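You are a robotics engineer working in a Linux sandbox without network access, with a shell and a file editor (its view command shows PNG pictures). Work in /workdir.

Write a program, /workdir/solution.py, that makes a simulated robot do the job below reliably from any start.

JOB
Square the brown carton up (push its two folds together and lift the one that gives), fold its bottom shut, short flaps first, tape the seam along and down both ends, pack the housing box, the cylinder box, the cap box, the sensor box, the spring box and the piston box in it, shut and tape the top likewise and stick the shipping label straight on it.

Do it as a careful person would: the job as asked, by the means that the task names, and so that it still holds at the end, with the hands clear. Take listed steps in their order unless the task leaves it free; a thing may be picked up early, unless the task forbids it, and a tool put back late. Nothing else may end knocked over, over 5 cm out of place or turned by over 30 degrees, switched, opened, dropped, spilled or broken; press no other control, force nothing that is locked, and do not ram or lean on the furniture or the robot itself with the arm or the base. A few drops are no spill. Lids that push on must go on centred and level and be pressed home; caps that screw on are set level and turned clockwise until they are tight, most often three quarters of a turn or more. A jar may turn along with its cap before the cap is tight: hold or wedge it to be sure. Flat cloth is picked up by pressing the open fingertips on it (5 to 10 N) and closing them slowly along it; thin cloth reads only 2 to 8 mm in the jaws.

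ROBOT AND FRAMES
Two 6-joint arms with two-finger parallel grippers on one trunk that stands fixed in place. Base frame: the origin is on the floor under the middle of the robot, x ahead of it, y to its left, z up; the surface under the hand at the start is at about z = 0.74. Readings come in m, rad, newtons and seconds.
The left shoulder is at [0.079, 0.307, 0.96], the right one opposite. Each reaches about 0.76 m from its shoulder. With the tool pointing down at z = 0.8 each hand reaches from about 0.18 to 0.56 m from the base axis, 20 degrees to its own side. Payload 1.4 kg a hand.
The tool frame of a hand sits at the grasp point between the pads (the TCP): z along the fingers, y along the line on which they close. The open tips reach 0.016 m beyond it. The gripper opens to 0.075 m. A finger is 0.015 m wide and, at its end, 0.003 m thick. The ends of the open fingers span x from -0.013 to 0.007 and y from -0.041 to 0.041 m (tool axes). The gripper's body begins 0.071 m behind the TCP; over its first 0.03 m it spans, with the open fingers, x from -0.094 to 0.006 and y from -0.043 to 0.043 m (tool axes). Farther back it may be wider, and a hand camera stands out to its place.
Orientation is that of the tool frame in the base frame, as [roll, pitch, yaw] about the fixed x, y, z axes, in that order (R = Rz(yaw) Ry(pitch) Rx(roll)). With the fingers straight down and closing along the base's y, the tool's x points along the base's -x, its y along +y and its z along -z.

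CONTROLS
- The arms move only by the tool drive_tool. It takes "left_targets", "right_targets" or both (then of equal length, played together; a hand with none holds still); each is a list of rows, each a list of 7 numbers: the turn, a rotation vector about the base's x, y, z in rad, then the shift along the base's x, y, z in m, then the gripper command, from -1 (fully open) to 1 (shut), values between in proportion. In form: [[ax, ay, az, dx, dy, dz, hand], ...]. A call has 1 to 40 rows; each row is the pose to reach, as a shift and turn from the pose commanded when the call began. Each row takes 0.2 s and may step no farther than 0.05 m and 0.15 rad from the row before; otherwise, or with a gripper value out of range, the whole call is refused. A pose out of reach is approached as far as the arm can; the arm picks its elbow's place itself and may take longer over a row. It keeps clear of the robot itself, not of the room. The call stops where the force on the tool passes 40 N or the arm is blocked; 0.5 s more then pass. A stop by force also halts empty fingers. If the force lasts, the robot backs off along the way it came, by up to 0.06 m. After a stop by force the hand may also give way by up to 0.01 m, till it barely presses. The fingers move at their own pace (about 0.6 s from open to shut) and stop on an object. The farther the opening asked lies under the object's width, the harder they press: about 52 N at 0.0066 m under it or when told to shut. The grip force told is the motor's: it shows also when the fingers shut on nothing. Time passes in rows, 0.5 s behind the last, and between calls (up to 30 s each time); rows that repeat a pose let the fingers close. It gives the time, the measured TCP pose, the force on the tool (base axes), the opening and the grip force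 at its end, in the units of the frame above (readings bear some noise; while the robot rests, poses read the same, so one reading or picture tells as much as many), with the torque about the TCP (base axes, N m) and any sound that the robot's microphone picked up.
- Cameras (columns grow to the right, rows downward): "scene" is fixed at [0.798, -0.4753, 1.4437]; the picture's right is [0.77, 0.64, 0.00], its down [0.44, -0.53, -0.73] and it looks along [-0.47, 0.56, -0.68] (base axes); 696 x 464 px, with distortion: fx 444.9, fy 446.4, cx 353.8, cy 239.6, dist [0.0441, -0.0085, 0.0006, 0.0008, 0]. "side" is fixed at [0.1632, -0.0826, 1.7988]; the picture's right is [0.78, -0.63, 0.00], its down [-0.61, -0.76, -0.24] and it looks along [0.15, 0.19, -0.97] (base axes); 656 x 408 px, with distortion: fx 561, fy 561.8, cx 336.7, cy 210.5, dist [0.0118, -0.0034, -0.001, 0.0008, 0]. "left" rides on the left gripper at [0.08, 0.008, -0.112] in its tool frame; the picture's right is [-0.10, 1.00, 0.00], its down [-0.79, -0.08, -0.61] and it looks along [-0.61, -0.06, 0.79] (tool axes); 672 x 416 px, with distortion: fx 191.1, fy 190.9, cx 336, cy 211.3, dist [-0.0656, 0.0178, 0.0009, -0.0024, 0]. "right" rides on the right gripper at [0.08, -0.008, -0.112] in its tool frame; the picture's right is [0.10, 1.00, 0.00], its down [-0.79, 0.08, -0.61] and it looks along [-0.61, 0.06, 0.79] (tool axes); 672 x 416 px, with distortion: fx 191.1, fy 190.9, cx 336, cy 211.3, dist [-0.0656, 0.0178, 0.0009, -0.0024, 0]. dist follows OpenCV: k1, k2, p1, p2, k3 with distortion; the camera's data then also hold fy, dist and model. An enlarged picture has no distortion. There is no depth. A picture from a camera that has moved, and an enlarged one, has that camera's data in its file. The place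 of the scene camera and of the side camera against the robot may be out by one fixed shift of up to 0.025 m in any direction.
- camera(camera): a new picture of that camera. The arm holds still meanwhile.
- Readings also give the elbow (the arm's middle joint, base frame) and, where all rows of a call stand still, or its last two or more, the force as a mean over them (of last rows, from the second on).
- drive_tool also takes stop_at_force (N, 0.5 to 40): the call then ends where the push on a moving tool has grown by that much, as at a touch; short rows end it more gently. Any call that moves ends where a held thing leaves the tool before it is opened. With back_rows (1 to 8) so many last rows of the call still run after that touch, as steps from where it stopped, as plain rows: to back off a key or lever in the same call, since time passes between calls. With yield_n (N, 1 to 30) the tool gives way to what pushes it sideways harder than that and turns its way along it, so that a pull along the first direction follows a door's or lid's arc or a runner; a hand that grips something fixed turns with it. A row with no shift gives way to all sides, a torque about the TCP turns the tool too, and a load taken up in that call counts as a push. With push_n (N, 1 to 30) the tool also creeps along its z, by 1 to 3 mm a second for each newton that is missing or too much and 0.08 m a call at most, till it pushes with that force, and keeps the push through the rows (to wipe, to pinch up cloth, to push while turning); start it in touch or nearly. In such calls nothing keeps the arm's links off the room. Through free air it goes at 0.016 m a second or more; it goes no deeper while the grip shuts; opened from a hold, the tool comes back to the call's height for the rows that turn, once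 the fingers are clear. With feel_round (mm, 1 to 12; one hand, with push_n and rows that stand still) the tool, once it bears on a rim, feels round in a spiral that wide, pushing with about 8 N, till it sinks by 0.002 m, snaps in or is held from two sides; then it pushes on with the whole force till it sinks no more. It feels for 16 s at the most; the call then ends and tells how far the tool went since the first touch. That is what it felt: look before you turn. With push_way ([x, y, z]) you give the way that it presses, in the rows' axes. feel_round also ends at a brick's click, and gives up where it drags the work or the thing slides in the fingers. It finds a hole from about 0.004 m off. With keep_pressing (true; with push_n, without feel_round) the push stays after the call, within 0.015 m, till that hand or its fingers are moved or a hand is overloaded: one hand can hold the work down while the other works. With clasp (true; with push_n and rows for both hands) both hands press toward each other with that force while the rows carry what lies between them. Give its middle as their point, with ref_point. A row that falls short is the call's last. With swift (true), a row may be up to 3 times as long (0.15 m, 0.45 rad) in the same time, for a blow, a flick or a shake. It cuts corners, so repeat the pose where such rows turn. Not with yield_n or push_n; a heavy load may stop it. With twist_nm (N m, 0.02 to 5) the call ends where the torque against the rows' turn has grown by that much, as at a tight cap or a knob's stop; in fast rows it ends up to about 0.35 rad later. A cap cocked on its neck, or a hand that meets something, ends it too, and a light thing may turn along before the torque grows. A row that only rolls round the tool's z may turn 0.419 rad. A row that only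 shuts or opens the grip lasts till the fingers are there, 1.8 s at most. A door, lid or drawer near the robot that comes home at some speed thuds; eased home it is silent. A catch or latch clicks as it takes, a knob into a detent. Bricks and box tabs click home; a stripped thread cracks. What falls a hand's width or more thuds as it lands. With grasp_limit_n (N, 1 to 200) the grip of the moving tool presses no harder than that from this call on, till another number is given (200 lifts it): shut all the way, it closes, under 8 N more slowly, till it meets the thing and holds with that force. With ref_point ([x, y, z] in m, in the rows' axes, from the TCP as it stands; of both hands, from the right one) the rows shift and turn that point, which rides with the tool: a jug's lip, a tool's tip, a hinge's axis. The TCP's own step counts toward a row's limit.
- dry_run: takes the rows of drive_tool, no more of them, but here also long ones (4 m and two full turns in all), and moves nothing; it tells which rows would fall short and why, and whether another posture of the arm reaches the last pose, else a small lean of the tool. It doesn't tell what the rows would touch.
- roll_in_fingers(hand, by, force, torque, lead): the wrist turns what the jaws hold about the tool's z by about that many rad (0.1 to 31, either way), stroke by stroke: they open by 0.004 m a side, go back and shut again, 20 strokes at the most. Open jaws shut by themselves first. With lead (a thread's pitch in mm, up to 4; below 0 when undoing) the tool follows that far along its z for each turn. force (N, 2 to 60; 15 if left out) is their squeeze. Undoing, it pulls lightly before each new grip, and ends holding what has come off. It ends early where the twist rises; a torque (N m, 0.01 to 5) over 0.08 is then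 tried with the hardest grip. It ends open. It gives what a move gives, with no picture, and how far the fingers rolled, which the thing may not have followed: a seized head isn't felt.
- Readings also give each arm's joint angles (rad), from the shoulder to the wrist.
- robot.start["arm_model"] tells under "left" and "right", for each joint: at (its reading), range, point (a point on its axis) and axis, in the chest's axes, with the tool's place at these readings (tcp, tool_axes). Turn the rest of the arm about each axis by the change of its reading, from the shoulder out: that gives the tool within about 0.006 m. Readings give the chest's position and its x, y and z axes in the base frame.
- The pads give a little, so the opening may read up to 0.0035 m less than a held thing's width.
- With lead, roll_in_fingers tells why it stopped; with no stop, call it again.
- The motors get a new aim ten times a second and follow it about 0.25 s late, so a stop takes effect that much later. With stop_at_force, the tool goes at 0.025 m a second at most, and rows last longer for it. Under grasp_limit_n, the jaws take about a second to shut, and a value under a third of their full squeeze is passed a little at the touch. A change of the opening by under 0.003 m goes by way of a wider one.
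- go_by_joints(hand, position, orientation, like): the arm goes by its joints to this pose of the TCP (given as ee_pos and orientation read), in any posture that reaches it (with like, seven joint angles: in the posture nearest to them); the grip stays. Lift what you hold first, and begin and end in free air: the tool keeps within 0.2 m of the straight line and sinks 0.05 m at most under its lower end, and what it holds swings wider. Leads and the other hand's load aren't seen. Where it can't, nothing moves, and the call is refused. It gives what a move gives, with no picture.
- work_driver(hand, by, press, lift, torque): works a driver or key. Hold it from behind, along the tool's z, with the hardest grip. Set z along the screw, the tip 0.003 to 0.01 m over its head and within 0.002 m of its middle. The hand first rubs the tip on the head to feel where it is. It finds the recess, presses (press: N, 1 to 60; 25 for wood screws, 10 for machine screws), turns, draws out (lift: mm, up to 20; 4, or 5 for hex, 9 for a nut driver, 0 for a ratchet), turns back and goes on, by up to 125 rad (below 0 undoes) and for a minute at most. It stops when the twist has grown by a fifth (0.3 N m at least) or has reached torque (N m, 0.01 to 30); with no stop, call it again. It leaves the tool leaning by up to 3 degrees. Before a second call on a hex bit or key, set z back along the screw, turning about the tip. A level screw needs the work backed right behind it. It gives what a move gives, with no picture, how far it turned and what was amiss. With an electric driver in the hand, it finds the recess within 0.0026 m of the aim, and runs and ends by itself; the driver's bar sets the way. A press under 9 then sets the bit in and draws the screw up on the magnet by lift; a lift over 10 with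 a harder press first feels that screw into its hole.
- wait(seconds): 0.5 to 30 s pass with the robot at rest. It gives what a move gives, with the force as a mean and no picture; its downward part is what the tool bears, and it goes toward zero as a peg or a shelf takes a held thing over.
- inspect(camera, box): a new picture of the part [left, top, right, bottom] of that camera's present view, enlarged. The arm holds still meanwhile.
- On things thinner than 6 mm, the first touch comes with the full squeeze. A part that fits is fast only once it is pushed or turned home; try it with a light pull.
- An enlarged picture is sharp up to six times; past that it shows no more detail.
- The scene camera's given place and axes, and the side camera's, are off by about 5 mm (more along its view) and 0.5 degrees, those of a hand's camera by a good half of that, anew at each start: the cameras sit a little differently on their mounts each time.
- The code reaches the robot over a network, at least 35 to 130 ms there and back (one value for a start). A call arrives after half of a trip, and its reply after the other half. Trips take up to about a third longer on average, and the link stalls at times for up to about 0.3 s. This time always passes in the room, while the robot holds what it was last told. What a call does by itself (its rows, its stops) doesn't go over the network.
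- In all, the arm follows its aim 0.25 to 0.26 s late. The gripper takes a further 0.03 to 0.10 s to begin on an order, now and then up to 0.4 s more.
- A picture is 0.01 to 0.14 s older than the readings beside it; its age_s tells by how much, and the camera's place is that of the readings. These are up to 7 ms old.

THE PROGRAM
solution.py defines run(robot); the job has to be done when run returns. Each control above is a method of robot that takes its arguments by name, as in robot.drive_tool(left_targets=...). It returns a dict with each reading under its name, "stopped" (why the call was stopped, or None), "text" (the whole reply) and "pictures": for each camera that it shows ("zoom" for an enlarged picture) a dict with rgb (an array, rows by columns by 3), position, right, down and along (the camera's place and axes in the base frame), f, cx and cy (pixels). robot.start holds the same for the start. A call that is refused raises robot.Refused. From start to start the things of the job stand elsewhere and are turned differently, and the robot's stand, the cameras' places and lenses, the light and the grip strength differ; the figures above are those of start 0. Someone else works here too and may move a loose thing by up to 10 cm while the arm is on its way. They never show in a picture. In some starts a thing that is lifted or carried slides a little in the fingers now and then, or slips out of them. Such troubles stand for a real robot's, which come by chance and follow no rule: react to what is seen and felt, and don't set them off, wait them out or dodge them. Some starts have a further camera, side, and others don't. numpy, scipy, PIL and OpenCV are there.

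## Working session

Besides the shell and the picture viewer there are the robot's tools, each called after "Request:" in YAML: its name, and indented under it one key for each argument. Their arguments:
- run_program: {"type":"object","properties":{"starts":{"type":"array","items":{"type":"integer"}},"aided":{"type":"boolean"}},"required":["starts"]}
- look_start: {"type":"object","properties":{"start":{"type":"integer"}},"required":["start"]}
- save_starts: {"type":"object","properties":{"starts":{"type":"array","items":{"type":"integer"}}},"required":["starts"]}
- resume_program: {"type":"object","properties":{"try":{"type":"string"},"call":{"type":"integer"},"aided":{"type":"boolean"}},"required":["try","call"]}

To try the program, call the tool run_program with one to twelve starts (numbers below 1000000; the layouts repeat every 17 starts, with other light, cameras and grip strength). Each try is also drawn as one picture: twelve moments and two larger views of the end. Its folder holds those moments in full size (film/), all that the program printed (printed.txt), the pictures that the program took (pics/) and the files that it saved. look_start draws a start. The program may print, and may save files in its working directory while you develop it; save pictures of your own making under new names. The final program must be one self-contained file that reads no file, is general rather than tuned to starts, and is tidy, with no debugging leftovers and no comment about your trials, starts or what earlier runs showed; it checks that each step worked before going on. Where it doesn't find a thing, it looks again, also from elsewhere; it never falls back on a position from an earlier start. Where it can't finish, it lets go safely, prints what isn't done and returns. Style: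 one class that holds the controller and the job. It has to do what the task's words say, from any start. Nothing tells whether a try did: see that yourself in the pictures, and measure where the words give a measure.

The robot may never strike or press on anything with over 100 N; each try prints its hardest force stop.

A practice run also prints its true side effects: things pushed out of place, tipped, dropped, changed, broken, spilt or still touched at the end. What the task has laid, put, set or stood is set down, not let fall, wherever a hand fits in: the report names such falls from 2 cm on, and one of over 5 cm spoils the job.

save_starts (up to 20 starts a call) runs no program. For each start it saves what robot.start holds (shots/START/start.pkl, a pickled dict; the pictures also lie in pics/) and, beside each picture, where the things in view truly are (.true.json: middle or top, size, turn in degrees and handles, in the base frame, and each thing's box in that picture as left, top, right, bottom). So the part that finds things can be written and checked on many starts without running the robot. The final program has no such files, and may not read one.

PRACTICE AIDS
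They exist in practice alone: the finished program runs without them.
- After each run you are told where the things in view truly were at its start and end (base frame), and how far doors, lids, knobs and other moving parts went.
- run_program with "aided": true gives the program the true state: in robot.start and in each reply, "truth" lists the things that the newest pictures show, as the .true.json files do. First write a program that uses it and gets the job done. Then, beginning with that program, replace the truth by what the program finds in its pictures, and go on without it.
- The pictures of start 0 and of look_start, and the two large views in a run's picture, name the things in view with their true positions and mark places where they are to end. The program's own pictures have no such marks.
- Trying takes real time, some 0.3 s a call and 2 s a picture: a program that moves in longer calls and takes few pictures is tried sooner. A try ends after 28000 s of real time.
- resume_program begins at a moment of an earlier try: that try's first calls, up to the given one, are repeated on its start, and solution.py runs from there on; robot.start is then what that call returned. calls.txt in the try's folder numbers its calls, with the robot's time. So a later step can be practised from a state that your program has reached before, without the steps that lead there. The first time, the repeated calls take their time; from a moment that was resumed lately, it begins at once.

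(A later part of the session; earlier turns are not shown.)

```bash
cd /workdir; cat src/h_carton.py
```

```text
    # ------------------------------------------------------------ working on the carton

    def refind(self, views, model, guess, spread, screens, widely):
        """Fits a model that begins with x, y and yaw, seeking it round about if need be: numbers and share."""
        found = [fit(views, model, guess, spread, screens=screens)[::2]]
        middle = np.mean([part.pos for part in model(guess)], 0)
        for view in best_views(views, middle, 0.15, 2) if widely and found[0][1] < 0.72 else ():
            for _, *place in search([view], lambda *site: model(np.r_[site, guess[3:]]), guess[:2], 0.14,
                                    guess[2] + np.arange(-48, 49, 8), screens, 0.01)[:3]:
                found.append(fit(views, model, np.r_[place, guess[3:]], spread, screens=screens)[::2])
        return max(found, key=lambda result: result[1] + 0.12 * (result is found[0]))

    def fit_carton(self, views, carton, widely):
        def shaped(x):
            return carton._replace(site=x[:3], corner=x[3], upper=x[4:])

        spread = np.r_[PLACE_DOUBT, 0.5 if carton.lower or carton.corner < 5 else 8,
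                       np.where(np.abs(carton.upper) < 10, 2, 12)]
        x, share = self.refind(views, lambda x: shaped(x).parts(), np.r_[carton.site, carton.corner, carton.upper],
                               spread, self.obstacles(["carton", "board"])[1:], widely)
        return shaped(x), share

    def merit(self, views, carton, share):
        """How well a state of the carton explains the views: by its outline, what it covers and its inner edges."""
        parts, others = carton.parts(), self.obstacles(["carton"])[1:]
        return share + sum(cover(view, parts, others, self.carton.centre()) / 0.02
                           + inner_edges(view, parts, others) / 330 for view in views)

    def see(self):
        """Looks at the carton with all cameras: it is in one of the `outcomes`, and in the first if held down."""
        self.outcomes = self.outcomes or (self.carton,)
        states = self.outcomes[:1] if self.aims["left"].force.any() else self.outcomes
        self.carton = states[0]
        x, y, height = self.carton.centre()
        site, idle = vec(x, y, self.carton.site[2]), [hand for hand in HANDS if not self.busy(hand)]
        self.approach(*at_site(site, self.steps_for(watching(height, site[2], idle), site, ())))
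        views = self.watch(states[0].centre(), 0.27) + [self.look(hand) for hand in idle]
        for widely in (False, True):
            carton, share = max((self.fit_carton(views, state, widely) for state in states),
                                key=lambda seen: self.merit(views, *seen))
            if share > 0.72:
                break
        if share < 0.5:
            raise RuntimeError("the carton is not as it should be")
        self.carton, self.outcomes = carton, ()
        for name in ("gun", "board"):
            if name in self.places:
                self.update(name, views)
        return views

    def update(self, name, views, widely=False):
        """Corrects a thing's place by the views; tells whether they show it."""
        place, share = max((self.refind(views, lambda x: THINGS[name].model(*x), self.places[name] + (0, 0, by),
                                        PLACE_DOUBT, self.obstacles([name, "board"])[1:], widely)
                            for by in ((0, 90) if name in BLOCKS else (0,))), key=lambda found: found[1])
        if share > 0.65:
            self.places[name] = place
        return share > 0.65

    def approach(self, step):
        """Takes the hands to a step, first the one that would be in the other's way."""
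        def room(hand):
            other = OTHER[hand]
            return self.clearance(self.body(hand, getattr(step, hand)), self.body(other, self.aims[other]), STAND)

        for hand in sorted(aims_of(step), key=room, reverse=True):
            self.travel(hand, getattr(step, hand))

    def steps_for(self, recipe, site, without=("carton",)):
        plan = self.plan([recipe], site, without)
        if plan.margin < -0.02:
            raise RuntimeError("there is no room to work")
        return plan.steps[0]

    def begin(self, recipe, *changes):
        """Goes to a recipe's first step, checks from there where the carton is, and gives the steps at that site.

        Each of the `changes` tells how the carton may be after them.
        """
        steps = self.steps_for(recipe, self.carton.site)
        self.park(*set(HANDS) - set(aims_of(steps[0])))
        self.approach(at_site(self.carton.site, steps)[0])
        views = self.watch(self.carton.centre(), 0.27) + [self.look(hand) for hand in aims_of(steps[0])]
        seen, share = self.fit_carton(views, self.carton, False)
        if share < 0.45 or np.linalg.norm(seen.centre() - self.carton.centre()) > 0.015:
            raise RuntimeError("the carton has moved")
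        self.carton, self.outcomes = seen, (*(seen._replace(**change) for change in changes), seen)
        return at_site(seen.site, steps)

    def perform(self, recipe, *changes):
        """Goes through a recipe and looks what has come of it."""
        self.move(*self.begin(recipe, *changes))
        self.see()

    def site_for(self, recipes, enough):
        """A better site for these recipes than the carton's own, or None if that has room enough."""
        here = min(self.plan(recipes, self.carton.site).margin,
                   *self.footing(rim_balls(self.carton), planes(self.obstacles(["carton"])), self.carton.site))
        if here > enough:
            return None
        there = self.plan(recipes, self.carton.site, roaming=self.carton)
        return there.site if there.margin > here + 0.005 else None

    def fingertip(self, hand):
        pos, rot = self.true_pose(hand)
        return pos + rot @ CORNER

    def span(self):
        return np.linalg.norm(self.fingertip("left") - self.fingertip("right"))

    def square_up(self):
        for enough in (0.004, -0.002, -0.006) if self.carton.corner < 12 else ():
            site = self.site_for([squaring(), hoisting()], enough)
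            if site is None:
                break
            self.perform(carrying(pressing(), pressing(), seen_from(self.carton.site, site), 1.8), {"site": site})
        steps = self.begin(squaring(self.raised), {"corner": 88}, {"corner": 35})
        touch, push, lift, finish = steps[:3], steps[3:7], steps[7:9], steps[9:]
        self.move(*touch)
        for hand in HANDS:
            self.errors[hand][14] += np.clip(TABLE - self.fingertip(hand)[2], -0.004, 0.004)
        self.move(*push)
        flat = self.span()
        if flat < LENGTH + WIDTH - 0.028:
            self.raised -= 0.002
            raise RuntimeError("a fingertip slipped off its fold")
        for harder in (1.05, 1.2, 1.35):
            self.move(Step(*(aim._replace(force=harder * aim.force) for aim in lift[0][:2]), 0.008, 2), lift[1])
            if flat - self.span() > 0.004:
                break
        if not 0.004 < flat - self.span() < 0.045:
            self.move(lift[0], *push[::-1], touch[1])
            self.raised += 0.0015
            raise RuntimeError("the carton did not open")
        self.move(*finish)
        self.see()

    def stand_up(self):
        site = self.plan([tucking(TABLE + RIM, 170), pinching(90), dangling()], TUCKING_SITE,
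                         roaming=self.carton._replace(lying=False)).site
        self.perform(carrying(hoisting(self.carton.corner), dangling(), seen_from(self.carton.site, site)),
                     {"site": site, "lying": False})

    def tuck_bottom(self):
        square, tuck = self.carton._replace(corner=90), tucking(TABLE + RIM, 170)
        if max(square.upper) < 12:
            site = self.plan([tuck, pinching(90), towing(TABLE + RIM)], square.site, roaming=square).site
            self.perform(carrying(pinching(self.carton.corner), pinching(92), seen_from(square.site, site)),
                         {"site": site, "corner": 90})
        self.perform(tuck, {"upper": (90, 0, 90, 0)})

    def lay_down(self):
        self.make_room([ROLL_DOWN, ROLL_OVER], TAPING_SITE)
        site = self.carton.site + OFF_MIDDLE * heading(self.carton.site[2] + 90)
        self.perform(ROLL_DOWN, Carton(site, 90, lower=90)._asdict())

    def turn_upright(self):
        self.make_room([ROLL_OVER], TAPING_SITE)
        site = self.carton.site - OFF_MIDDLE * heading(self.carton.site[2] + 90)
        self.perform(ROLL_OVER, {"site": site, "lying": False})

    def tow(self, recipes, liked, reserved=()):
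        """Drags the carton to where these recipes have most room, by its far flap if that stands upright."""
        centre, friction = self.carton.centre()[2], 0.3 + 0.25 * len(self.done & set(BOXES))
        hold = clasping(centre * Z) if self.carton.lying or max(self.carton.upper[1::2]) > 12 else towing(centre)
        site = self.plan([*recipes, hold], liked, roaming=self.carton, reserved=reserved).site
        if not alike(site, self.carton.site):
            self.perform(carrying(hold, hold, seen_from(self.carton.site, site), friction), {"site": site})

    def make_room(self, recipes, liked, reserved=(), anyway=False):
        """Tows the carton if the recipes lack room where it is."""
        if anyway or self.plan(recipes, self.carton.site).margin < -0.01:
            self.tow(recipes, liked, reserved)

    def tuck_top(self):
        tuck = tucking(TABLE + FACE, 124)
        self.tow([tuck], TUCKING_SITE)
        self.perform(tuck, *({"upper": (right, 0, left, 0)} for right, left in ((65, 65), (65, 15), (15, 65))))

    # ------------------------------------------------------------ taking things up

    def locate(self, name):
        """Looks all over the table for a thing that is not where it was; gives its name as it now stands, or None."""
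        stances = [stance for stance in THINGS if stance.startswith(name)]
        self.places = {other: place for other, place in self.places.items() if other not in stances}
        views = self.look_round(OVER_MIDDLE + OVER_SIDE)
        place, merit, stance = max(((*self.find(stance, views, self.haunt(name, True), 0.55), stance)
                                    for stance in stances), key=lambda found: found[1])
        if merit < 0.27:
            return None
        self.places[stance] = place
        return stance

    def take(self, name, recipe):
        """Takes up a thing by a recipe in the frame of its place, after a look from just above it."""
        for _ in range(4):
            if name not in self.places:
                raise RuntimeError(f"the {name} is not where it was")
            place = self.places[name]
            turns = (0, 180) if name in BLOCKS else (0,)
            plan = min((self.plan([recipe], place + (0, 0, by), [name, "board"]) for by in turns),
                       key=lambda plan: np.linalg.norm(plan.costs))
            if plan.margin < -0.03:
                del self.places[name]
                raise RuntimeError(f"the {name} is out of reach")
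            self.places[name], steps = plan.site, plan.steps[0]
            self.approach(at_site(plan.site, steps)[0])
            views = self.watch(vec(*place[:2], TABLE), 0.27) + [self.look(hand) for hand in aims_of(steps[0])]
            if not (self.update(name, views, True) or any(self.update(name, [view]) for view in views[::-1])):
                del self.places[name]
            elif alike(self.places[name], plan.site):
                self.update(name, views[-1:])
                off_board = np.any(np.abs(seen_from(self.places["board"], self.places[name])[:2]) > BOARD_SIZE / 2)
                self.move(*at_site(self.places[name], steps, (TABLE - BOARD_TOP) * (name in BLOCKS and off_board)))
                return self.places.pop(name)
        raise RuntimeError(f"the {name} does not lie still")

    def true_grasp(self, hand, parts, grasp):
        """How a hand truly holds a thing with these parts, as its own camera shows."""
        views, (pos, rot) = [self.look(hand)], self.true_pose(hand)

        def changed(x):
            return grasp[0] + x[:3], from_rotvec(x[3:]) @ grasp[1]

        def model(x):
            axes = rot @ changed(x)[1].T
            return [part._replace(pos=pos - axes @ changed(x)[0], rot=axes) for part in parts]

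        x, _, share = fit(views, model, np.zeros(6), (0.008, 0.001, 0.004, 0.015, 0.06, 0.015))
        return changed(x if share > 0.4 else np.zeros(6))

    def gun_grasp(self):
        return self.true_grasp("right", gun_parts("gun", 0, 0, 0), GUN_GRASP)

    def fetch_gun(self):
        """Sees to it that the gun lies on its own side and within reach, bringing it back to its place if need be."""
        stances = [*GUN_STANCES, "gun"]
        for _ in stances:
            stance = next((name for name in stances if name in self.places), None) or self.locate("gun")
            if stance is None:
                raise RuntimeError("the tape gun is not to be seen")
            place, without = self.places[stance], [stance, "board"]
            if stance == "gun" and self.plan([taking_gun()], place, ["carton", *without]).margin > -0.02:
                return
            grasp = min(handle_grasps(stance), key=lambda grasp: np.linalg.norm(np.r_[
                self.plan([fetching_gun(stance, grasp)], place, without).costs,
                self.plan([tipping_gun(stance, grasp)], self.gun_place, without).costs]))
            self.fetched = stance, grasp
            self.take(stance, fetching_gun(stance, grasp))
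            self.put_gun_back()

    # ------------------------------------------------------------ sealing

    def seal(self, end):
        """Shuts the long flaps that face up and tapes them."""
        centre = self.carton.centre()[2]
        shutting, *later = {"bottom": (shutting_bottom, ROLL_DOWN, ROLL_OVER),
                            "top": (shutting_top, labelling(PINCHES[1]))}[end]
        self.fetch_gun()
        bent = max(self.carton.upper[1], 0)
        shutting = shutting(bent) if bent < 30 else shutting_again(centre, bent)
        self.make_room([shutting, taping(centre), *later], TAPING_SITE, [self.room_for_gun()], anyway=bent < 12)
        changes = [{"upper": (90, far, 90, near)} for far, near in ((90, 90), (50, 50), (90, 25), (45, 8), (15, 50))]
        if min(self.carton.upper[1::2]) < 72:
            self.perform(shutting, *changes)
        self.outcomes = tuple(self.carton._replace(**change) for change in changes)
        if min(self.carton.upper[1::2]) < 55:
            raise RuntimeError("the long flaps did not shut")
        self.carton, self.outcomes = self.outcomes[0], self.outcomes[:2]
        self.fetched = None
        place = self.take("gun", taking_gun())
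        if self.plan([taking_gun()], self.gun_place, ()).margin < -0.01:
            self.gun_place = place
        self.tape()
        self.put_gun_back()
        if not np.nanmin(self.tape_profile(self.see())) > 0.075:
            raise RuntimeError("the tape has a gap")
        self.done.add(end)

    def room_for_gun(self):
        """The space that the carton must leave for the hand that takes the gun."""
        body = self.body("right", at_site(self.places["gun"], taking_gun().steps(0.058))[1].right)
        return shadow(np.vstack([body.hand, body.links]) + (0, 0, 0, 0.008), self.carton.centre()[2] + FACE)

    def tape(self):
        centre, site = self.carton.centre()[2], self.carton.site
        self.travel("right", at_site(site, self.steps_for(taping(centre), site))[0].right)
        above, hold, *steps = at_site(site, self.steps_for(taping(centre, self.gun_grasp()), site))
        if not self.busy("left"):
            self.travel("left", above.left)
            self.move(hold)
        self.move(above._replace(left=None), *steps)

    def tape_profile(self, views):
        """How much yellower the seam is than the card beside it, from the left leg's end to the right one's."""
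        top, rot = self.carton.centre() + FACE * Z, turn(Z, self.carton.site[2])
        depths = np.arange(0.014, 0.036, 0.01)
        spots = ([(-END * X - depth * Z, -X) for depth in depths[::-1]]
                 + [(x * X, Z) for x in np.linspace(-0.1, 0.1, 21)] + [(END * X - depth * Z, X) for depth in depths])
        profile = np.full(len(spots), np.nan)
        for index, (spot, normal) in enumerate(spots):
            points = top + (spot + np.outer((-0.008, 0.008, -0.045, 0.045), Y)) @ rot.T
            for view in views:
                pixels, facing = project(view, points), unit(view["pose"][0] - points[0]) @ rot @ normal
                if facing > 0.25 and sample(view["free"], pixels).min() > 0.9:
                    yellow = sample(view["tone"], pixels) @ (1, -1, 0)
                    profile[index] = np.fmax(profile[index], yellow[:2].min() - yellow[2:].mean())
        return profile

    def put_gun_back(self):
        """Lays the gun in its place; one that had fallen is tipped over there, and has to be sought anew."""
        self.park("left")
        place = self.gun_place
        if self.fetched:
            steps = at_site(place, self.steps_for(tipping_gun(*self.fetched), place, ()))
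            self.approach(steps[0])
            self.move(*steps)
            self.places[self.fetched[0]] = place
            self.park("right")
            self.locate("gun")
            return
        self.approach(at_site(place, self.steps_for(taking_gun(), place))[-1])
        above, beside, down, low, high = at_site(place, self.steps_for(taking_gun(self.gun_grasp()), place))
        self.move(high, low._replace(pace=0.012), down._replace(pace=0.004, hold=1, grips=None))
        self.places["gun"] = place
        self.move(beside._replace(hold=3), above)
        self.update("gun", [self.look("right")], True)

    # ------------------------------------------------------------ packing and labelling

    def pack(self, name):
        if not self.busy("left"):
            stance = name if name in self.places else self.locate(name)
            if stance is None and np.linalg.norm((self.lost_at - self.carton.centre())[:2]) < END:
                self.done.add(name)
                return
            if stance in FALLEN:
                yaw = self.take(stance, laying(stance))[2] + 90 * stance.endswith("end")
                self.places[name] = vec(*self.aims["left"].pos[:2], yaw)
            self.make_room([stowing(box) for box in BOXES if box not in self.done], PACKING_SITE,
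                           anyway=not self.done & set(BOXES))
            self.park("right")
            self.take(name, taking_box(name))
        self.approach(at_site(self.carton.site, self.steps_for(stowing(name), self.carton.site))[0])
        grasp = self.true_grasp("left", box_parts(name, 0, 0, 0), box_grasp(name))
        self.move(*self.begin(stowing(name, grasp[0] - box_grasp(name)[0])))
        self.done.add(name)

    def lay_label(self):
        self.park("left")
        if not self.busy("right"):
            if "label" not in self.places and not self.locate("label"):
                raise RuntimeError("the label is not to be seen")
            self.pinch = max(PINCHES, key=lambda pinch: min(
                self.plan([taking_label(pinch)], self.places["label"], ["label", "board"]).margin, 0)
                + 0.1 * min(self.plan([labelling(pinch)], self.carton.site).margin, 0))
            self.make_room([labelling(self.pinch)], TAPING_SITE)
            self.places["label"] = self.take("label", taking_label(self.pinch))
        site = self.carton.site
        above, *steps = self.steps_for(labelling(self.pinch), site)
        self.approach(*at_site(site, [above]))
        views = self.see() + [self.look("right")]
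        if not alike(site, self.carton.site):
            raise RuntimeError("the carton has moved")
        hanging, _, share = fit(
            views, lambda x: label_parts(LABEL_SPOT + vec(0.016, 0, x[3]), x[4], *x[:3] + self.pinch.turned),
            np.r_[site, CARTON_TOP + 0.079, 46], (0.01, 0.01, 10, 0.004, 4))
        if share < 0.4:
            raise RuntimeError("the label does not hang in the fingers as it should")
        self.park("left")
        self.move(*at_site(self.carton.site, at_site(seen_from(hanging[:3], site), steps)))
        self.done.add("laid")

    def press_label(self):
        views, site = self.see(), self.carton.site + self.pinch.turned
        place, share = self.refind(views, lambda x: label_parts(CARTON_TOP * Z, 0, *x),
                                   site + turn(Z, site[2]) @ LABEL_SPOT, PLACE_DOUBT, (), True)
        if share < 0.5:
            raise RuntimeError("the label is not on the carton")
        steps = at_site(place, self.steps_for(dabbing(), place))
        self.park("left")
        self.approach(steps[0])
        self.move(*steps)
        self.done.add("pressed")
```

```bash
cd /workdir; cat src/f_core.py src/i_job.py
```

```text
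class Packer:
    """Controls the robot and does the job."""

    def __init__(self, robot):
        self.robot = robot
        self.readings = robot.start
        self.cameras = {name: picture for name, picture in robot.start["pictures"].items() if name != "zoom"}
        self.errors = {name: np.zeros(18 if name in HANDS else 6) for name in self.cameras}
        self.casts = {}
        self.places = {}
        self.carton = self.pinch = self.gun_place = self.fetched = None
        self.raised = 0.0
        self.lost_at = ZERO
        self.outcomes = ()
        self.done = set()
        self.room = self.table = np.full(FLOOR.shape[:2], 1, np.float32)
        self.sent = {hand: self.read_pose(hand) for hand in HANDS}
        self.aims = {hand: Aim(*self.sent[hand], WIDE) for hand in HANDS}
        self.unsure = set()
        self.drag = {hand: np.zeros(6) for hand in HANDS}

    # ------------------------------------------------------------ readings

    def call(self, control, **arguments):
        reply = getattr(self.robot, control)(**arguments)
        if "left_ee_pos" in reply:
            self.readings = reply
        return reply

    def read_pose(self, hand):
        return (vec(*self.readings[hand + "_ee_pos"]),
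                Rotation.from_euler("xyz", self.readings[hand + "_orientation"]).as_matrix())

    def opening(self, hand):
        return self.readings[hand + "_opening"]

    def true_pose(self, hand, read=None, errors=None):
        """Where the tool truly is when its pose reads so."""
        errors = self.errors[hand] if errors is None else errors
        arm = chain(hand, joints_for(hand, *(read or self.read_pose(hand)))[0] + errors[:6])
        tilt, pivot = from_rotvec(errors[15:18]), vec(0.4, 0, TABLE)
        return pivot + errors[12:15] + tilt @ (arm.tcp - pivot), tilt @ arm.rot

    def joints(self, hand, aim):
        """The joint angles, as they would read, that put the tool truly at the aim, and their room."""
        errors = self.errors[hand]
        tilt, pivot = from_rotvec(-errors[15:18]), vec(0.4, 0, TABLE)
        joints, room = joints_for(hand, pivot + tilt @ (aim.pos - errors[12:15] - pivot), tilt @ aim.rot)
        joints -= errors[:6]
        return joints, min(joint_room(joints), room + 0.1)

    def aim_at(self, hand, joints):
        return Aim(*self.true_pose(hand, chain(hand, vec(*joints))[:2]), self.aims[hand].opening,
                   load=self.aims[hand].load)

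    # ------------------------------------------------------------ moving

    def command(self, hand, aim, drag):
        joints = loaded(hand, aim, self.joints(hand, aim)[0]) + drag
        return chain(hand, np.clip(joints, JOINT_RANGE[:, 0] + 0.02, JOINT_RANGE[:, 1] - 0.02))[:2]

    def move(self, *steps):
        """Takes the hands through the steps, in as few calls as may be."""
        paths = {hand: [self.aims[hand]] for step in steps for hand in aims_of(step)}
        for index, step in enumerate(steps):
            ends = {hand: (path[-1], getattr(step, hand) or path[-1]) for hand, path in paths.items()}
            count = max(self.rows_between(hand, *ends[hand], step.pace) for hand in paths)
            for hand, (start, end) in ends.items():
                paths[hand] += [blend(start, end, row / count) for row in range(1, count + 1)] + [end] * step.hold
            if step.grips or step.short or step.exact or index == len(steps) - 1:
                for first in range(1, len(paths[hand]), 40):
                    self.drive({hand: path[first:first + 40] for hand, path in paths.items()})
                if step.exact:
                    self.settle(step)
                paths = {hand: [self.aims[hand]] for hand in paths}
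                self.check(step)

    def miss(self, hand, aim):
        """From where the aim's point of the tool is to where it should be."""
        pos, rot = self.true_pose(hand)
        return aim.pos - pos + (aim.rot - rot) @ aim.at

    def check(self, step):
        for hand, aim in aims_of(step).items():
            if step.grips and not max(step.grips - 0.006, 0.0004) < self.opening(hand) < step.grips + 0.005:
                raise RuntimeError(f"the {hand} hand does not hold what it should")
            miss = self.miss(hand, aim)
            if step.short and (miss[2] < -step.short or np.linalg.norm(miss[:2]) > 0.026):
                raise RuntimeError(f"the {hand} hand does not get down to where it should")

    def settle(self, step):
        """Nudges the hands till they are at their aims, but for the way in which they press."""
        for _ in range(3):
            nudged = {}
            for hand, aim in aims_of(step).items():
                miss = self.miss(hand, aim)
                miss -= unit(aim.force) * (miss @ unit(aim.force))
                if np.linalg.norm(miss) > 0.05:
                    raise RuntimeError(f"something holds the {hand} hand back")
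                if np.linalg.norm(miss) > 0.0016:
                    nudge = np.clip(0.8 * miss, -0.012, 0.012)
                    nudged[hand] = [aim._replace(pos=self.aims[hand].pos + share * nudge) for share in (0.4, 0.8, 1)]
            if not nudged:
                return
            self.drive(nudged)

    def rows_between(self, hand, start, end, pace):
        (pos0, rot0), (pos1, rot1) = (self.command(hand, aim, 0) for aim in (start, end))
        return int(max(np.linalg.norm(pos1 - pos0) / pace, np.linalg.norm(to_rotvec(rot1 @ rot0.T)) / 0.12)) + 1

    def rows_for(self, hand, path):
        """The rows that take a hand along a path, leading each joint by what its friction holds it back."""
        (sent_pos, sent_rot), before, rows = self.sent[hand], self.joints(hand, self.aims[hand])[0], [np.zeros(7)]
        for aim in path:
            joints, last = self.joints(hand, aim)[0], from_rotvec(rows[-1][:3])
            self.drag[hand], before = np.clip(self.drag[hand] + 2 * (joints - before), -JOINT_DRAG, JOINT_DRAG), joints
            pos, rot = self.command(hand, aim, self.drag[hand])
            turned = from_rotvec(at_most(to_rotvec(rot @ sent_rot.T @ last.T), 0.145)) @ last
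            moved = rows[-1][3:6] + at_most(pos - sent_pos - rows[-1][3:6], 0.049)
            rows.append(np.r_[to_rotvec(turned), moved, 1 - 2 * aim.opening / WIDE])
        return np.array(rows)

    def drive(self, paths):
        """Sends the hands along paths of equal length, going on past rows that fall only a little short."""
        rows = {hand: self.rows_for(hand, path) for hand, path in paths.items()}
        reply = self.call("drive_tool", **{hand + "_targets": rows[hand][1:].tolist() for hand in paths},
                          grasp_limit_n=min(aim.load.squeeze for path in paths.values() for aim in path))
        if reply["stopped"]:
            for hand in HANDS:
                self.sent[hand] = self.read_pose(hand)
                self.aims[hand] = Aim(*self.true_pose(hand), self.aims[hand].opening, load=self.aims[hand].load)
            self.unsure = set(HANDS)
            raise RuntimeError(reply["stopped"])
        shorts = {hand: (int(row), float(metres), float(radians)) for hand, row, metres, radians in re.findall(
            r"(left|right) hand out of reach.*?row (\d+).*?short by (\S+) m and (\S+) rad", reply["text"])}
        done = min([row for row, _, _ in shorts.values()] + [len(path) for path in paths.values()])
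        for hand, path in paths.items():
            (before, row), (_, metres, radians) = rows[hand][done - 1:done + 1], shorts.get(hand, ZERO)
            self.sent[hand] = (self.sent[hand][0] + row[3:6] + at_most((before - row)[3:6], metres),
                               from_rotvec(row[:3] + at_most((before - row)[:3], radians)) @ self.sent[hand][1])
            self.aims[hand] = path[done - 1]
        self.unsure |= set(shorts)
        for hand, (_, metres, radians) in shorts.items():
            if metres > 0.03 or radians > 0.14:
                self.aims[hand] = self.aim_at(hand, joints_for(hand, *self.sent[hand])[0])
                raise RuntimeError(f"the {hand} hand cannot reach where it should")
        if any(path[done:] for path in paths.values()):
            self.drive({hand: path[done:] for hand, path in paths.items()})

    def body(self, hand, aim):
        joints, room = self.joints(hand, aim)
        told = loaded(hand, aim, joints)
        balls, arm = hand_balls(round(aim.opening, 3)), chain(hand, told)
        links = link_balls(arm)
        return Body(np.vstack([placed(np.vstack([balls, aim.load.balls]), aim.pos, aim.rot), links[-2:]]),
                    np.vstack([placed(balls, arm.tcp, arm.rot), links[-2:]]), links[:-2],
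                    min(room - 0.1, joint_room(told), 2 * (JOINT_GIVE - np.abs(told - joints).max()),
                        6 * (TOOL_GIVE - np.linalg.norm(arm.tcp - aim.pos))))

    def clearance(self, own, other, solids):
        """The room to spare between one arm's body and itself, the other's, the stand, walls and solids."""
        real = np.vstack([own.hand, own.links])
        least = min(gap(np.vstack([own.told, own.links[-3:]]), STAND) - 0.028, gap(own.hand, STAND) - 0.012,
                    apart(own.told[:-2], own.links[:6]) - 0.022, gap(real, solids),
                    (on_floor(self.room, real) - 1.55 * real[:, 3]).min())
        if other is not None:
            least = min(least, apart(real, np.vstack([other.hand, other.links])) - 0.01,
                        apart(own.told, other.told) - 0.013, apart(own.told[:-2], other.links) - 0.05,
                        apart(own.links, np.vstack([other.told[:-2], other.links])) - 0.05)
        return least

    def obstacles(self, without=()):
        """The parts of all things that stand on the table."""
        parts = [TABLE_TOP] + (self.carton.parts() if self.carton and "carton" not in without else [])
        for name, place in self.places.items():
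            if name not in without and name != "carton":
                parts += THINGS[name].model(*place)
        return parts

    def travel(self, hand, goal):
        """Takes a hand through free air to an aim, round whatever is in the way."""
        solids, other = planes(self.obstacles()), self.body(OTHER[hand], self.aims[OTHER[hand]])
        first, last = (np.clip(self.joints(hand, aim)[0], *JOINT_RANGE.T) for aim in (self.aims[hand], goal))

        def on_the_way(joints):
            return self.aim_at(hand, joints)._replace(opening=goal.opening)

        def spare(joints):
            off_axis = np.linalg.norm((chain(hand, joints).points[-1] - SHOULDER[hand])[:2])
            return min(self.clearance(self.body(hand, on_the_way(joints)), other, solids), off_axis - 0.11)

        def between(stops):
            return np.vstack([np.linspace(a, b, int(np.abs((b - a) * JOINT_LEVER).sum() / 0.04) + 2)[1:]
                              for a, b in zip(stops, stops[1:])])

        ends = [(joints, min(spare(joints), 0.02) - 0.003) for joints in (first, last)]
        chance = np.random.default_rng(0)
        detours = [[np.clip(first + share * (last - first) + chance.normal(0, size, 6) / np.sqrt(JOINT_LEVER),
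                            JOINT_RANGE[:, 0] + 0.05, JOINT_RANGE[:, 1] - 0.05) for share in shares]
                   for size in np.linspace(0.05, 0.4, 250) for shares in ((0.5,), (0.1, 0.9))]
        best = (-np.inf, None)
        for stops in [[]] + detours:
            path, worst = between([first, *stops, last]), 0
            for joints in chance.permutation(path):
                wanted = min(0.02, *(end + 0.1 * np.abs((joints - at) * JOINT_LEVER).sum() for at, end in ends))
                worst = min(worst, spare(joints) - wanted)
                if worst < best[0]:
                    break
            else:
                best = (worst, path)
            if best[0] >= 0:
                break
        if best[0] < -0.022:
            raise RuntimeError(f"there is no free way for the {hand} hand")
        self.move(*(Step(**{hand: aim}, pace=0.04) for aim in [*map(on_the_way, best[1][:-1]), goal]))

    def park(self, *hands):
        for hand in hands:
            if np.abs(self.joints(hand, self.aims[hand])[0] - PARKED).max() > 0.02:
                self.travel(hand, self.aim_at(hand, PARKED))
            if hand in self.unsure:
                self.unsure.remove(hand)
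                self.call("go_by_joints", hand=hand, position=self.sent[hand][0].tolist(),
                          orientation=Rotation.from_matrix(self.sent[hand][1]).as_euler("xyz").tolist(),
                          like=list(self.readings[hand + "_joint angles"]))

    # ------------------------------------------------------------ planning

    def busy(self, hand):
        """Whether a hand presses on something or carries it."""
        return bool(self.aims[hand].force.any() or self.aims[hand].load.name)

    def margins(self, steps, solids):
        """For each aim of the steps, the room to spare in the joints and round the arm, in metres."""
        margins, bodies = [], {hand: self.body(hand, self.aims[hand]) for hand in HANDS if self.busy(hand)}
        for step in steps:
            bodies.update({hand: self.body(hand, aim) for hand, aim in aims_of(step).items()})
            for hand in aims_of(step):
                margins += [0.1 * bodies[hand].room, self.clearance(bodies[hand], bodies.get(OTHER[hand]), solids)]
        return margins

    def footing(self, rim, solids, site):
        """The room to spare round a carton's rim at a site, and between its foot and the table's edge."""
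        balls = placed(rim, vec(*site[:2], 0), turn(Z, site[2]))
        return [gap(balls, solids), on_floor(self.room, balls).min() - 0.02,
                on_floor(self.table, 0.75 * balls[:, :2] + 0.25 * site[:2]).min()]

    def plan(self, recipes, site, without=("carton",), roaming=None, reserved=()):
        """Chooses the recipes' arguments, and a site for a `roaming` carton, so that most room is left."""
        solids = planes(self.obstacles(without))
        footing = partial(self.footing, roaming and rim_balls(roaming), planes([*self.obstacles(without), *reserved]))
        sites = [(0.15, site[0], 0.65), (-0.4, site[1], 0.4), (-160, site[2], 30)] if roaming else []
        low, best, high = np.reshape(sum((list(recipe.choices) for recipe in recipes), sites), (-1, 3)).T
        liked = 1 + np.clip((best - low) / (high - low), 0.02, 0.98)

        @lru_cache(None)
        def judge(index, place, choice):
            steps = recipes[index].steps(*choice)
            return steps, self.margins(at_site(place, steps), solids)

        def outcome(shares):
            values = iter(low + (shares - 1) * (high - low))
            place = vec(*islice(values, 3)) if roaming else site
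            judged = [judge(index, tuple(place), tuple(islice(values, len(recipe.choices))))
                      for index, recipe in enumerate(recipes)]
            margins = sum((margins for _, margins in judged), [])
            if roaming:
                margins += footing(place) * 4 + [footing(on_way)[0] + EASE
                                                 for on_way in np.linspace(roaming.site, place, 6)[1:-1]]
            lack = np.maximum(1 - np.array(margins) / EASE, 0)
            return Plan(min(margins), place, [steps for steps, _ in judged],
                        np.r_[lack * (1 + np.minimum(lack, 3)), 0.7 * (shares - liked)])

        def cost(shares):
            return np.linalg.norm(outcome(shares).costs)

        if len(liked) == 0 or cost(liked) == 0:
            return outcome(liked)
        chance, starts = np.random.default_rng(0), [liked]
        spread = np.where(np.arange(len(liked)) < len(sites), 1, 6)
        for _ in range(6000 if roaming else 12):
            shares = np.clip(liked + chance.normal(0.1, 0.15, len(liked)), 1.02, 1.98)
            shares[:len(sites)] = chance.uniform(1, 2, len(sites))
            if len(starts) < 120 and (not roaming or min(footing(low + (shares - 1) * (high - low))) > 0):
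                starts.append(shares)
        starts.sort(key=cost)
        found = starts[0]
        for index in range(7 if roaming else 2):
            nearby = np.clip(found + chance.normal(0, 0.02, (30, len(liked))) * spread, 1.02, 1.98)
            start = starts[index] if index < min(len(starts), 4) else min(nearby, key=cost)
            found = min(found, optimize.least_squares(lambda x: outcome(x).costs, start, bounds=(1, 2), diff_step=0.002,
                                                      x_scale=0.03 * spread, ftol=0.003, max_nfev=18).x, key=cost)
            if cost(found) < 1 + 0.25 * index:
                break
        return outcome(found)

    # ------------------------------------------------------------ looking

    def camera_pose(self, view, errors):
        pos, rot = view["given"]
        if view["camera"] not in HANDS:
            return pos + errors[:3], from_rotvec(errors[3:]) @ rot
        (read_pos, read_rot), (true_pos, true_rot) = view["read"], self.true_pose(view["camera"], view["read"], errors)
        return (true_pos + true_rot @ (read_rot.T @ (pos - read_pos) + errors[6:9]),
                true_rot @ from_rotvec(errors[9:12]) @ read_rot.T @ rot)

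    def optics(self, camera, picture):
        view = {"camera": camera, "read": camera in HANDS and self.read_pose(camera), "maps": {},
                "given": (vec(*picture["position"]), frame(vec(*picture["along"]), x=vec(*picture["right"]))),
                "focal": vec(picture["f"], picture.get("fy", picture["f"])),
                "middle": vec(picture["cx"], picture["cy"]), "dist": vec(*picture.get("dist", np.zeros(5)))}
        view["pose"] = self.camera_pose(view, self.errors[camera])
        return view

    def develop(self, camera, picture):
        """A picture with its optics, its colours freed of the cast, and a mask of the robot's arms."""
        view = self.optics(camera, picture)
        view["rgb"] = cv2.GaussianBlur(np.asarray(picture["rgb"], np.float32), (0, 0), 0.7)
        logs = np.log(view["rgb"] + 4)
        tone = np.dstack([logs[..., 0] - logs[..., 1], logs[..., 2] - logs[..., 1], logs.mean(2)])
        if camera not in self.casts:
            self.casts[camera] = colour_cast(view, tone)
        view["tone"] = tone - self.casts[camera]
        height, width = tone.shape[:2]
        grid = np.stack(np.meshgrid(np.arange(2, width, 4), np.arange(2, height, 4)), -1)
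        ways, hidden = rays(view, grid), False
        for hand in HANDS:
            balls = np.vstack(self.body(hand, Aim(*self.true_pose(hand), self.opening(hand)))[::2])
            offsets, radii = balls[:, :3] - view["pose"][0], balls[:, 3] + (0.003 if hand == camera else 0.01)
            tangents = (offsets ** 2).sum(1) - radii ** 2
            hidden |= (ways @ offsets[tangents > 0.003].T > np.sqrt(tangents[tangents > 0.003])).any(1)
        if view["pose"][0][0] < 0.2:
            hidden |= first_hits(view["pose"][0], ways, [BEAM])[1] == 0
        view["free"] = cv2.resize(1 - hidden.reshape(grid.shape[:2]).astype(np.float32), (width, height))
        return view

    def look(self, camera):
        return self.develop(camera, self.call("camera", camera=camera)["pictures"][camera])

    def watch(self, point, radius):
        """Enlarged views of a place from the fixed cameras."""
        views = []
        for camera in sorted(set(self.cameras) - set(HANDS)):
            optics = self.optics(camera, self.cameras[camera])
            half = radius * optics["focal"] / np.linalg.norm(point - optics["pose"][0])
            size = np.shape(self.cameras[camera]["rgb"])[1::-1]
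            box = np.clip(project(optics, point) + [-half, half], 0, size).astype(int)
            if (box[1] - box[0] > 0.8 * half).all():
                reply = self.call("inspect", camera=camera, box=box.ravel().tolist())
                views.append(self.develop(camera, reply["pictures"]["zoom"]))
        return views

    def find(self, name, views, region, least=0.45):
        """Seeks a thing within a region of FLOOR: its place, or None, and how well the views bear it out."""
        thing, others = THINGS[name], self.obstacles([name, "board"])
        best, merit = None, 0
        for middle in patches(mosaic(views, thing.colour, thing.height) * region, thing.width, region, thing.patches):
            near = best_views(views, vec(*middle, TABLE + thing.height), 0.02 + 0.7 * thing.width, 5)
            for view in near[:3]:
                rough = search([view], thing.model, middle, 0.015 + thing.width / 3, thing.yaws, others[1:],
                               0.004 + thing.width / 30)
                for _, *guess in rough[rough[:, 0] > max(merit, 0.15)][:2]:
                    place, _, share = fit([view], lambda x: thing.model(*x), guess, PLACE_DOUBT,
                                          (0.012, 0.007, 0.004), others[1:])
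                    if share > least and gap(np.array([[*place[:2], TABLE + 0.02, 0.015]]), planes(others)) > 0:
                        support = share * np.mean([search([each], thing.model, place[:2], 0.008, place[2:], others[1:],
                                                          0.004)[0, 0] for each in near])
                        best, merit = (place, support) if support > merit else (best, merit)
        return best, merit
    # ------------------------------------------------------------ the job

    def undone(self):
        """The stages that are still to do, by how the carton was last seen: words and action."""
        done, carton = self.done, self.carton or Carton(ZERO)
        turned, long_flaps_bent = carton.lower > 0, max(carton.upper[1::2]) > 12
        return [(words, action) for words, action, finished in (
            ("find the things", self.survey, "survey" in done),
            ("square the carton up", self.square_up, carton.corner > 70 or not carton.lying),
            ("stand it on end", self.stand_up, turned or not carton.lying),
            ("fold the short bottom flaps", self.tuck_bottom, turned or long_flaps_bent or min(carton.upper[::2]) > 80),
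            ("shut and tape the bottom", partial(self.seal, "bottom"), "bottom" in done),
            ("lay the carton down", self.lay_down, turned),
            ("turn it upright", self.turn_upright, turned and not carton.lying),
            *((f"pack the {name} box", partial(self.pack, name), name in done) for name in BOXES),
            ("fold the short top flaps", self.tuck_top, turned and (long_flaps_bent or min(carton.upper[::2]) > 50)),
            ("shut and tape the top", partial(self.seal, "top"), "top" in done),
            ("lay the label on", self.lay_label, "laid" in done),
            ("press the label down", self.press_label, "pressed" in done)) if not finished]

    def let_go(self):
        """Takes the force off both hands and draws them back; they keep only what they carry."""
        eased, back = {}, {}
        for hand, aim in self.aims.items():
            here = Aim(*self.true_pose(hand), aim.opening, load=aim.load)
            if aim.load.name and (self.opening(hand) > 0.012 or aim.load.name == "label"):
                eased[hand], back[hand] = here, shifted(here, np.clip(1.0 - here.pos[2], 0.02, 0.12) * Z)
            else:
                self.lost_at = here.pos if aim.load.name else self.lost_at
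                opening = min(self.opening(hand) + 0.008, WIDE) if aim.opening == 0 else aim.opening
                eased[hand] = here._replace(opening=opening, load=NO_LOAD)
                back[hand] = shifted(eased[hand], 0.015 * Z - 0.05 * here.rot[:, 2])
            if min(self.margins([Step(**{hand: back[hand]})], STAND)) < -0.012:
                back[hand] = eased[hand]
        self.move(Step(**eased, pace=0.01, hold=3), Step(**back, pace=0.01))

    def recover(self):
        """After trouble: frees the hands, puts the gun back and looks at the carton anew."""
        self.let_go()
        if self.aims["right"].load.name == "gun":
            self.put_gun_back()
        self.park(*HANDS)
        if "survey" in self.done:
            self.see()

    def attempt(self, action):
        """Tells whether an action went through without trouble."""
        try:
            action()
        except (RuntimeError, self.robot.Refused) as trouble:
            print("Trouble:", trouble)
            return False
        return True

    def work(self):
        tries, sound = Counter(), True
        while sound and (stages := self.undone()) and tries[stages[0][0]] < TRIES:
            words, action = stages[0]
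            tries[words] += 1
            sound = any(self.attempt(each) for each in (action, self.recover, self.recover, self.recover))
        if not sound:
            self.attempt(self.let_go)
        self.attempt(partial(self.park, *HANDS))
        if self.undone():
            print("Not done:", ", ".join(words for words, _ in self.undone()))


def run(robot):
    Packer(robot).work()
```

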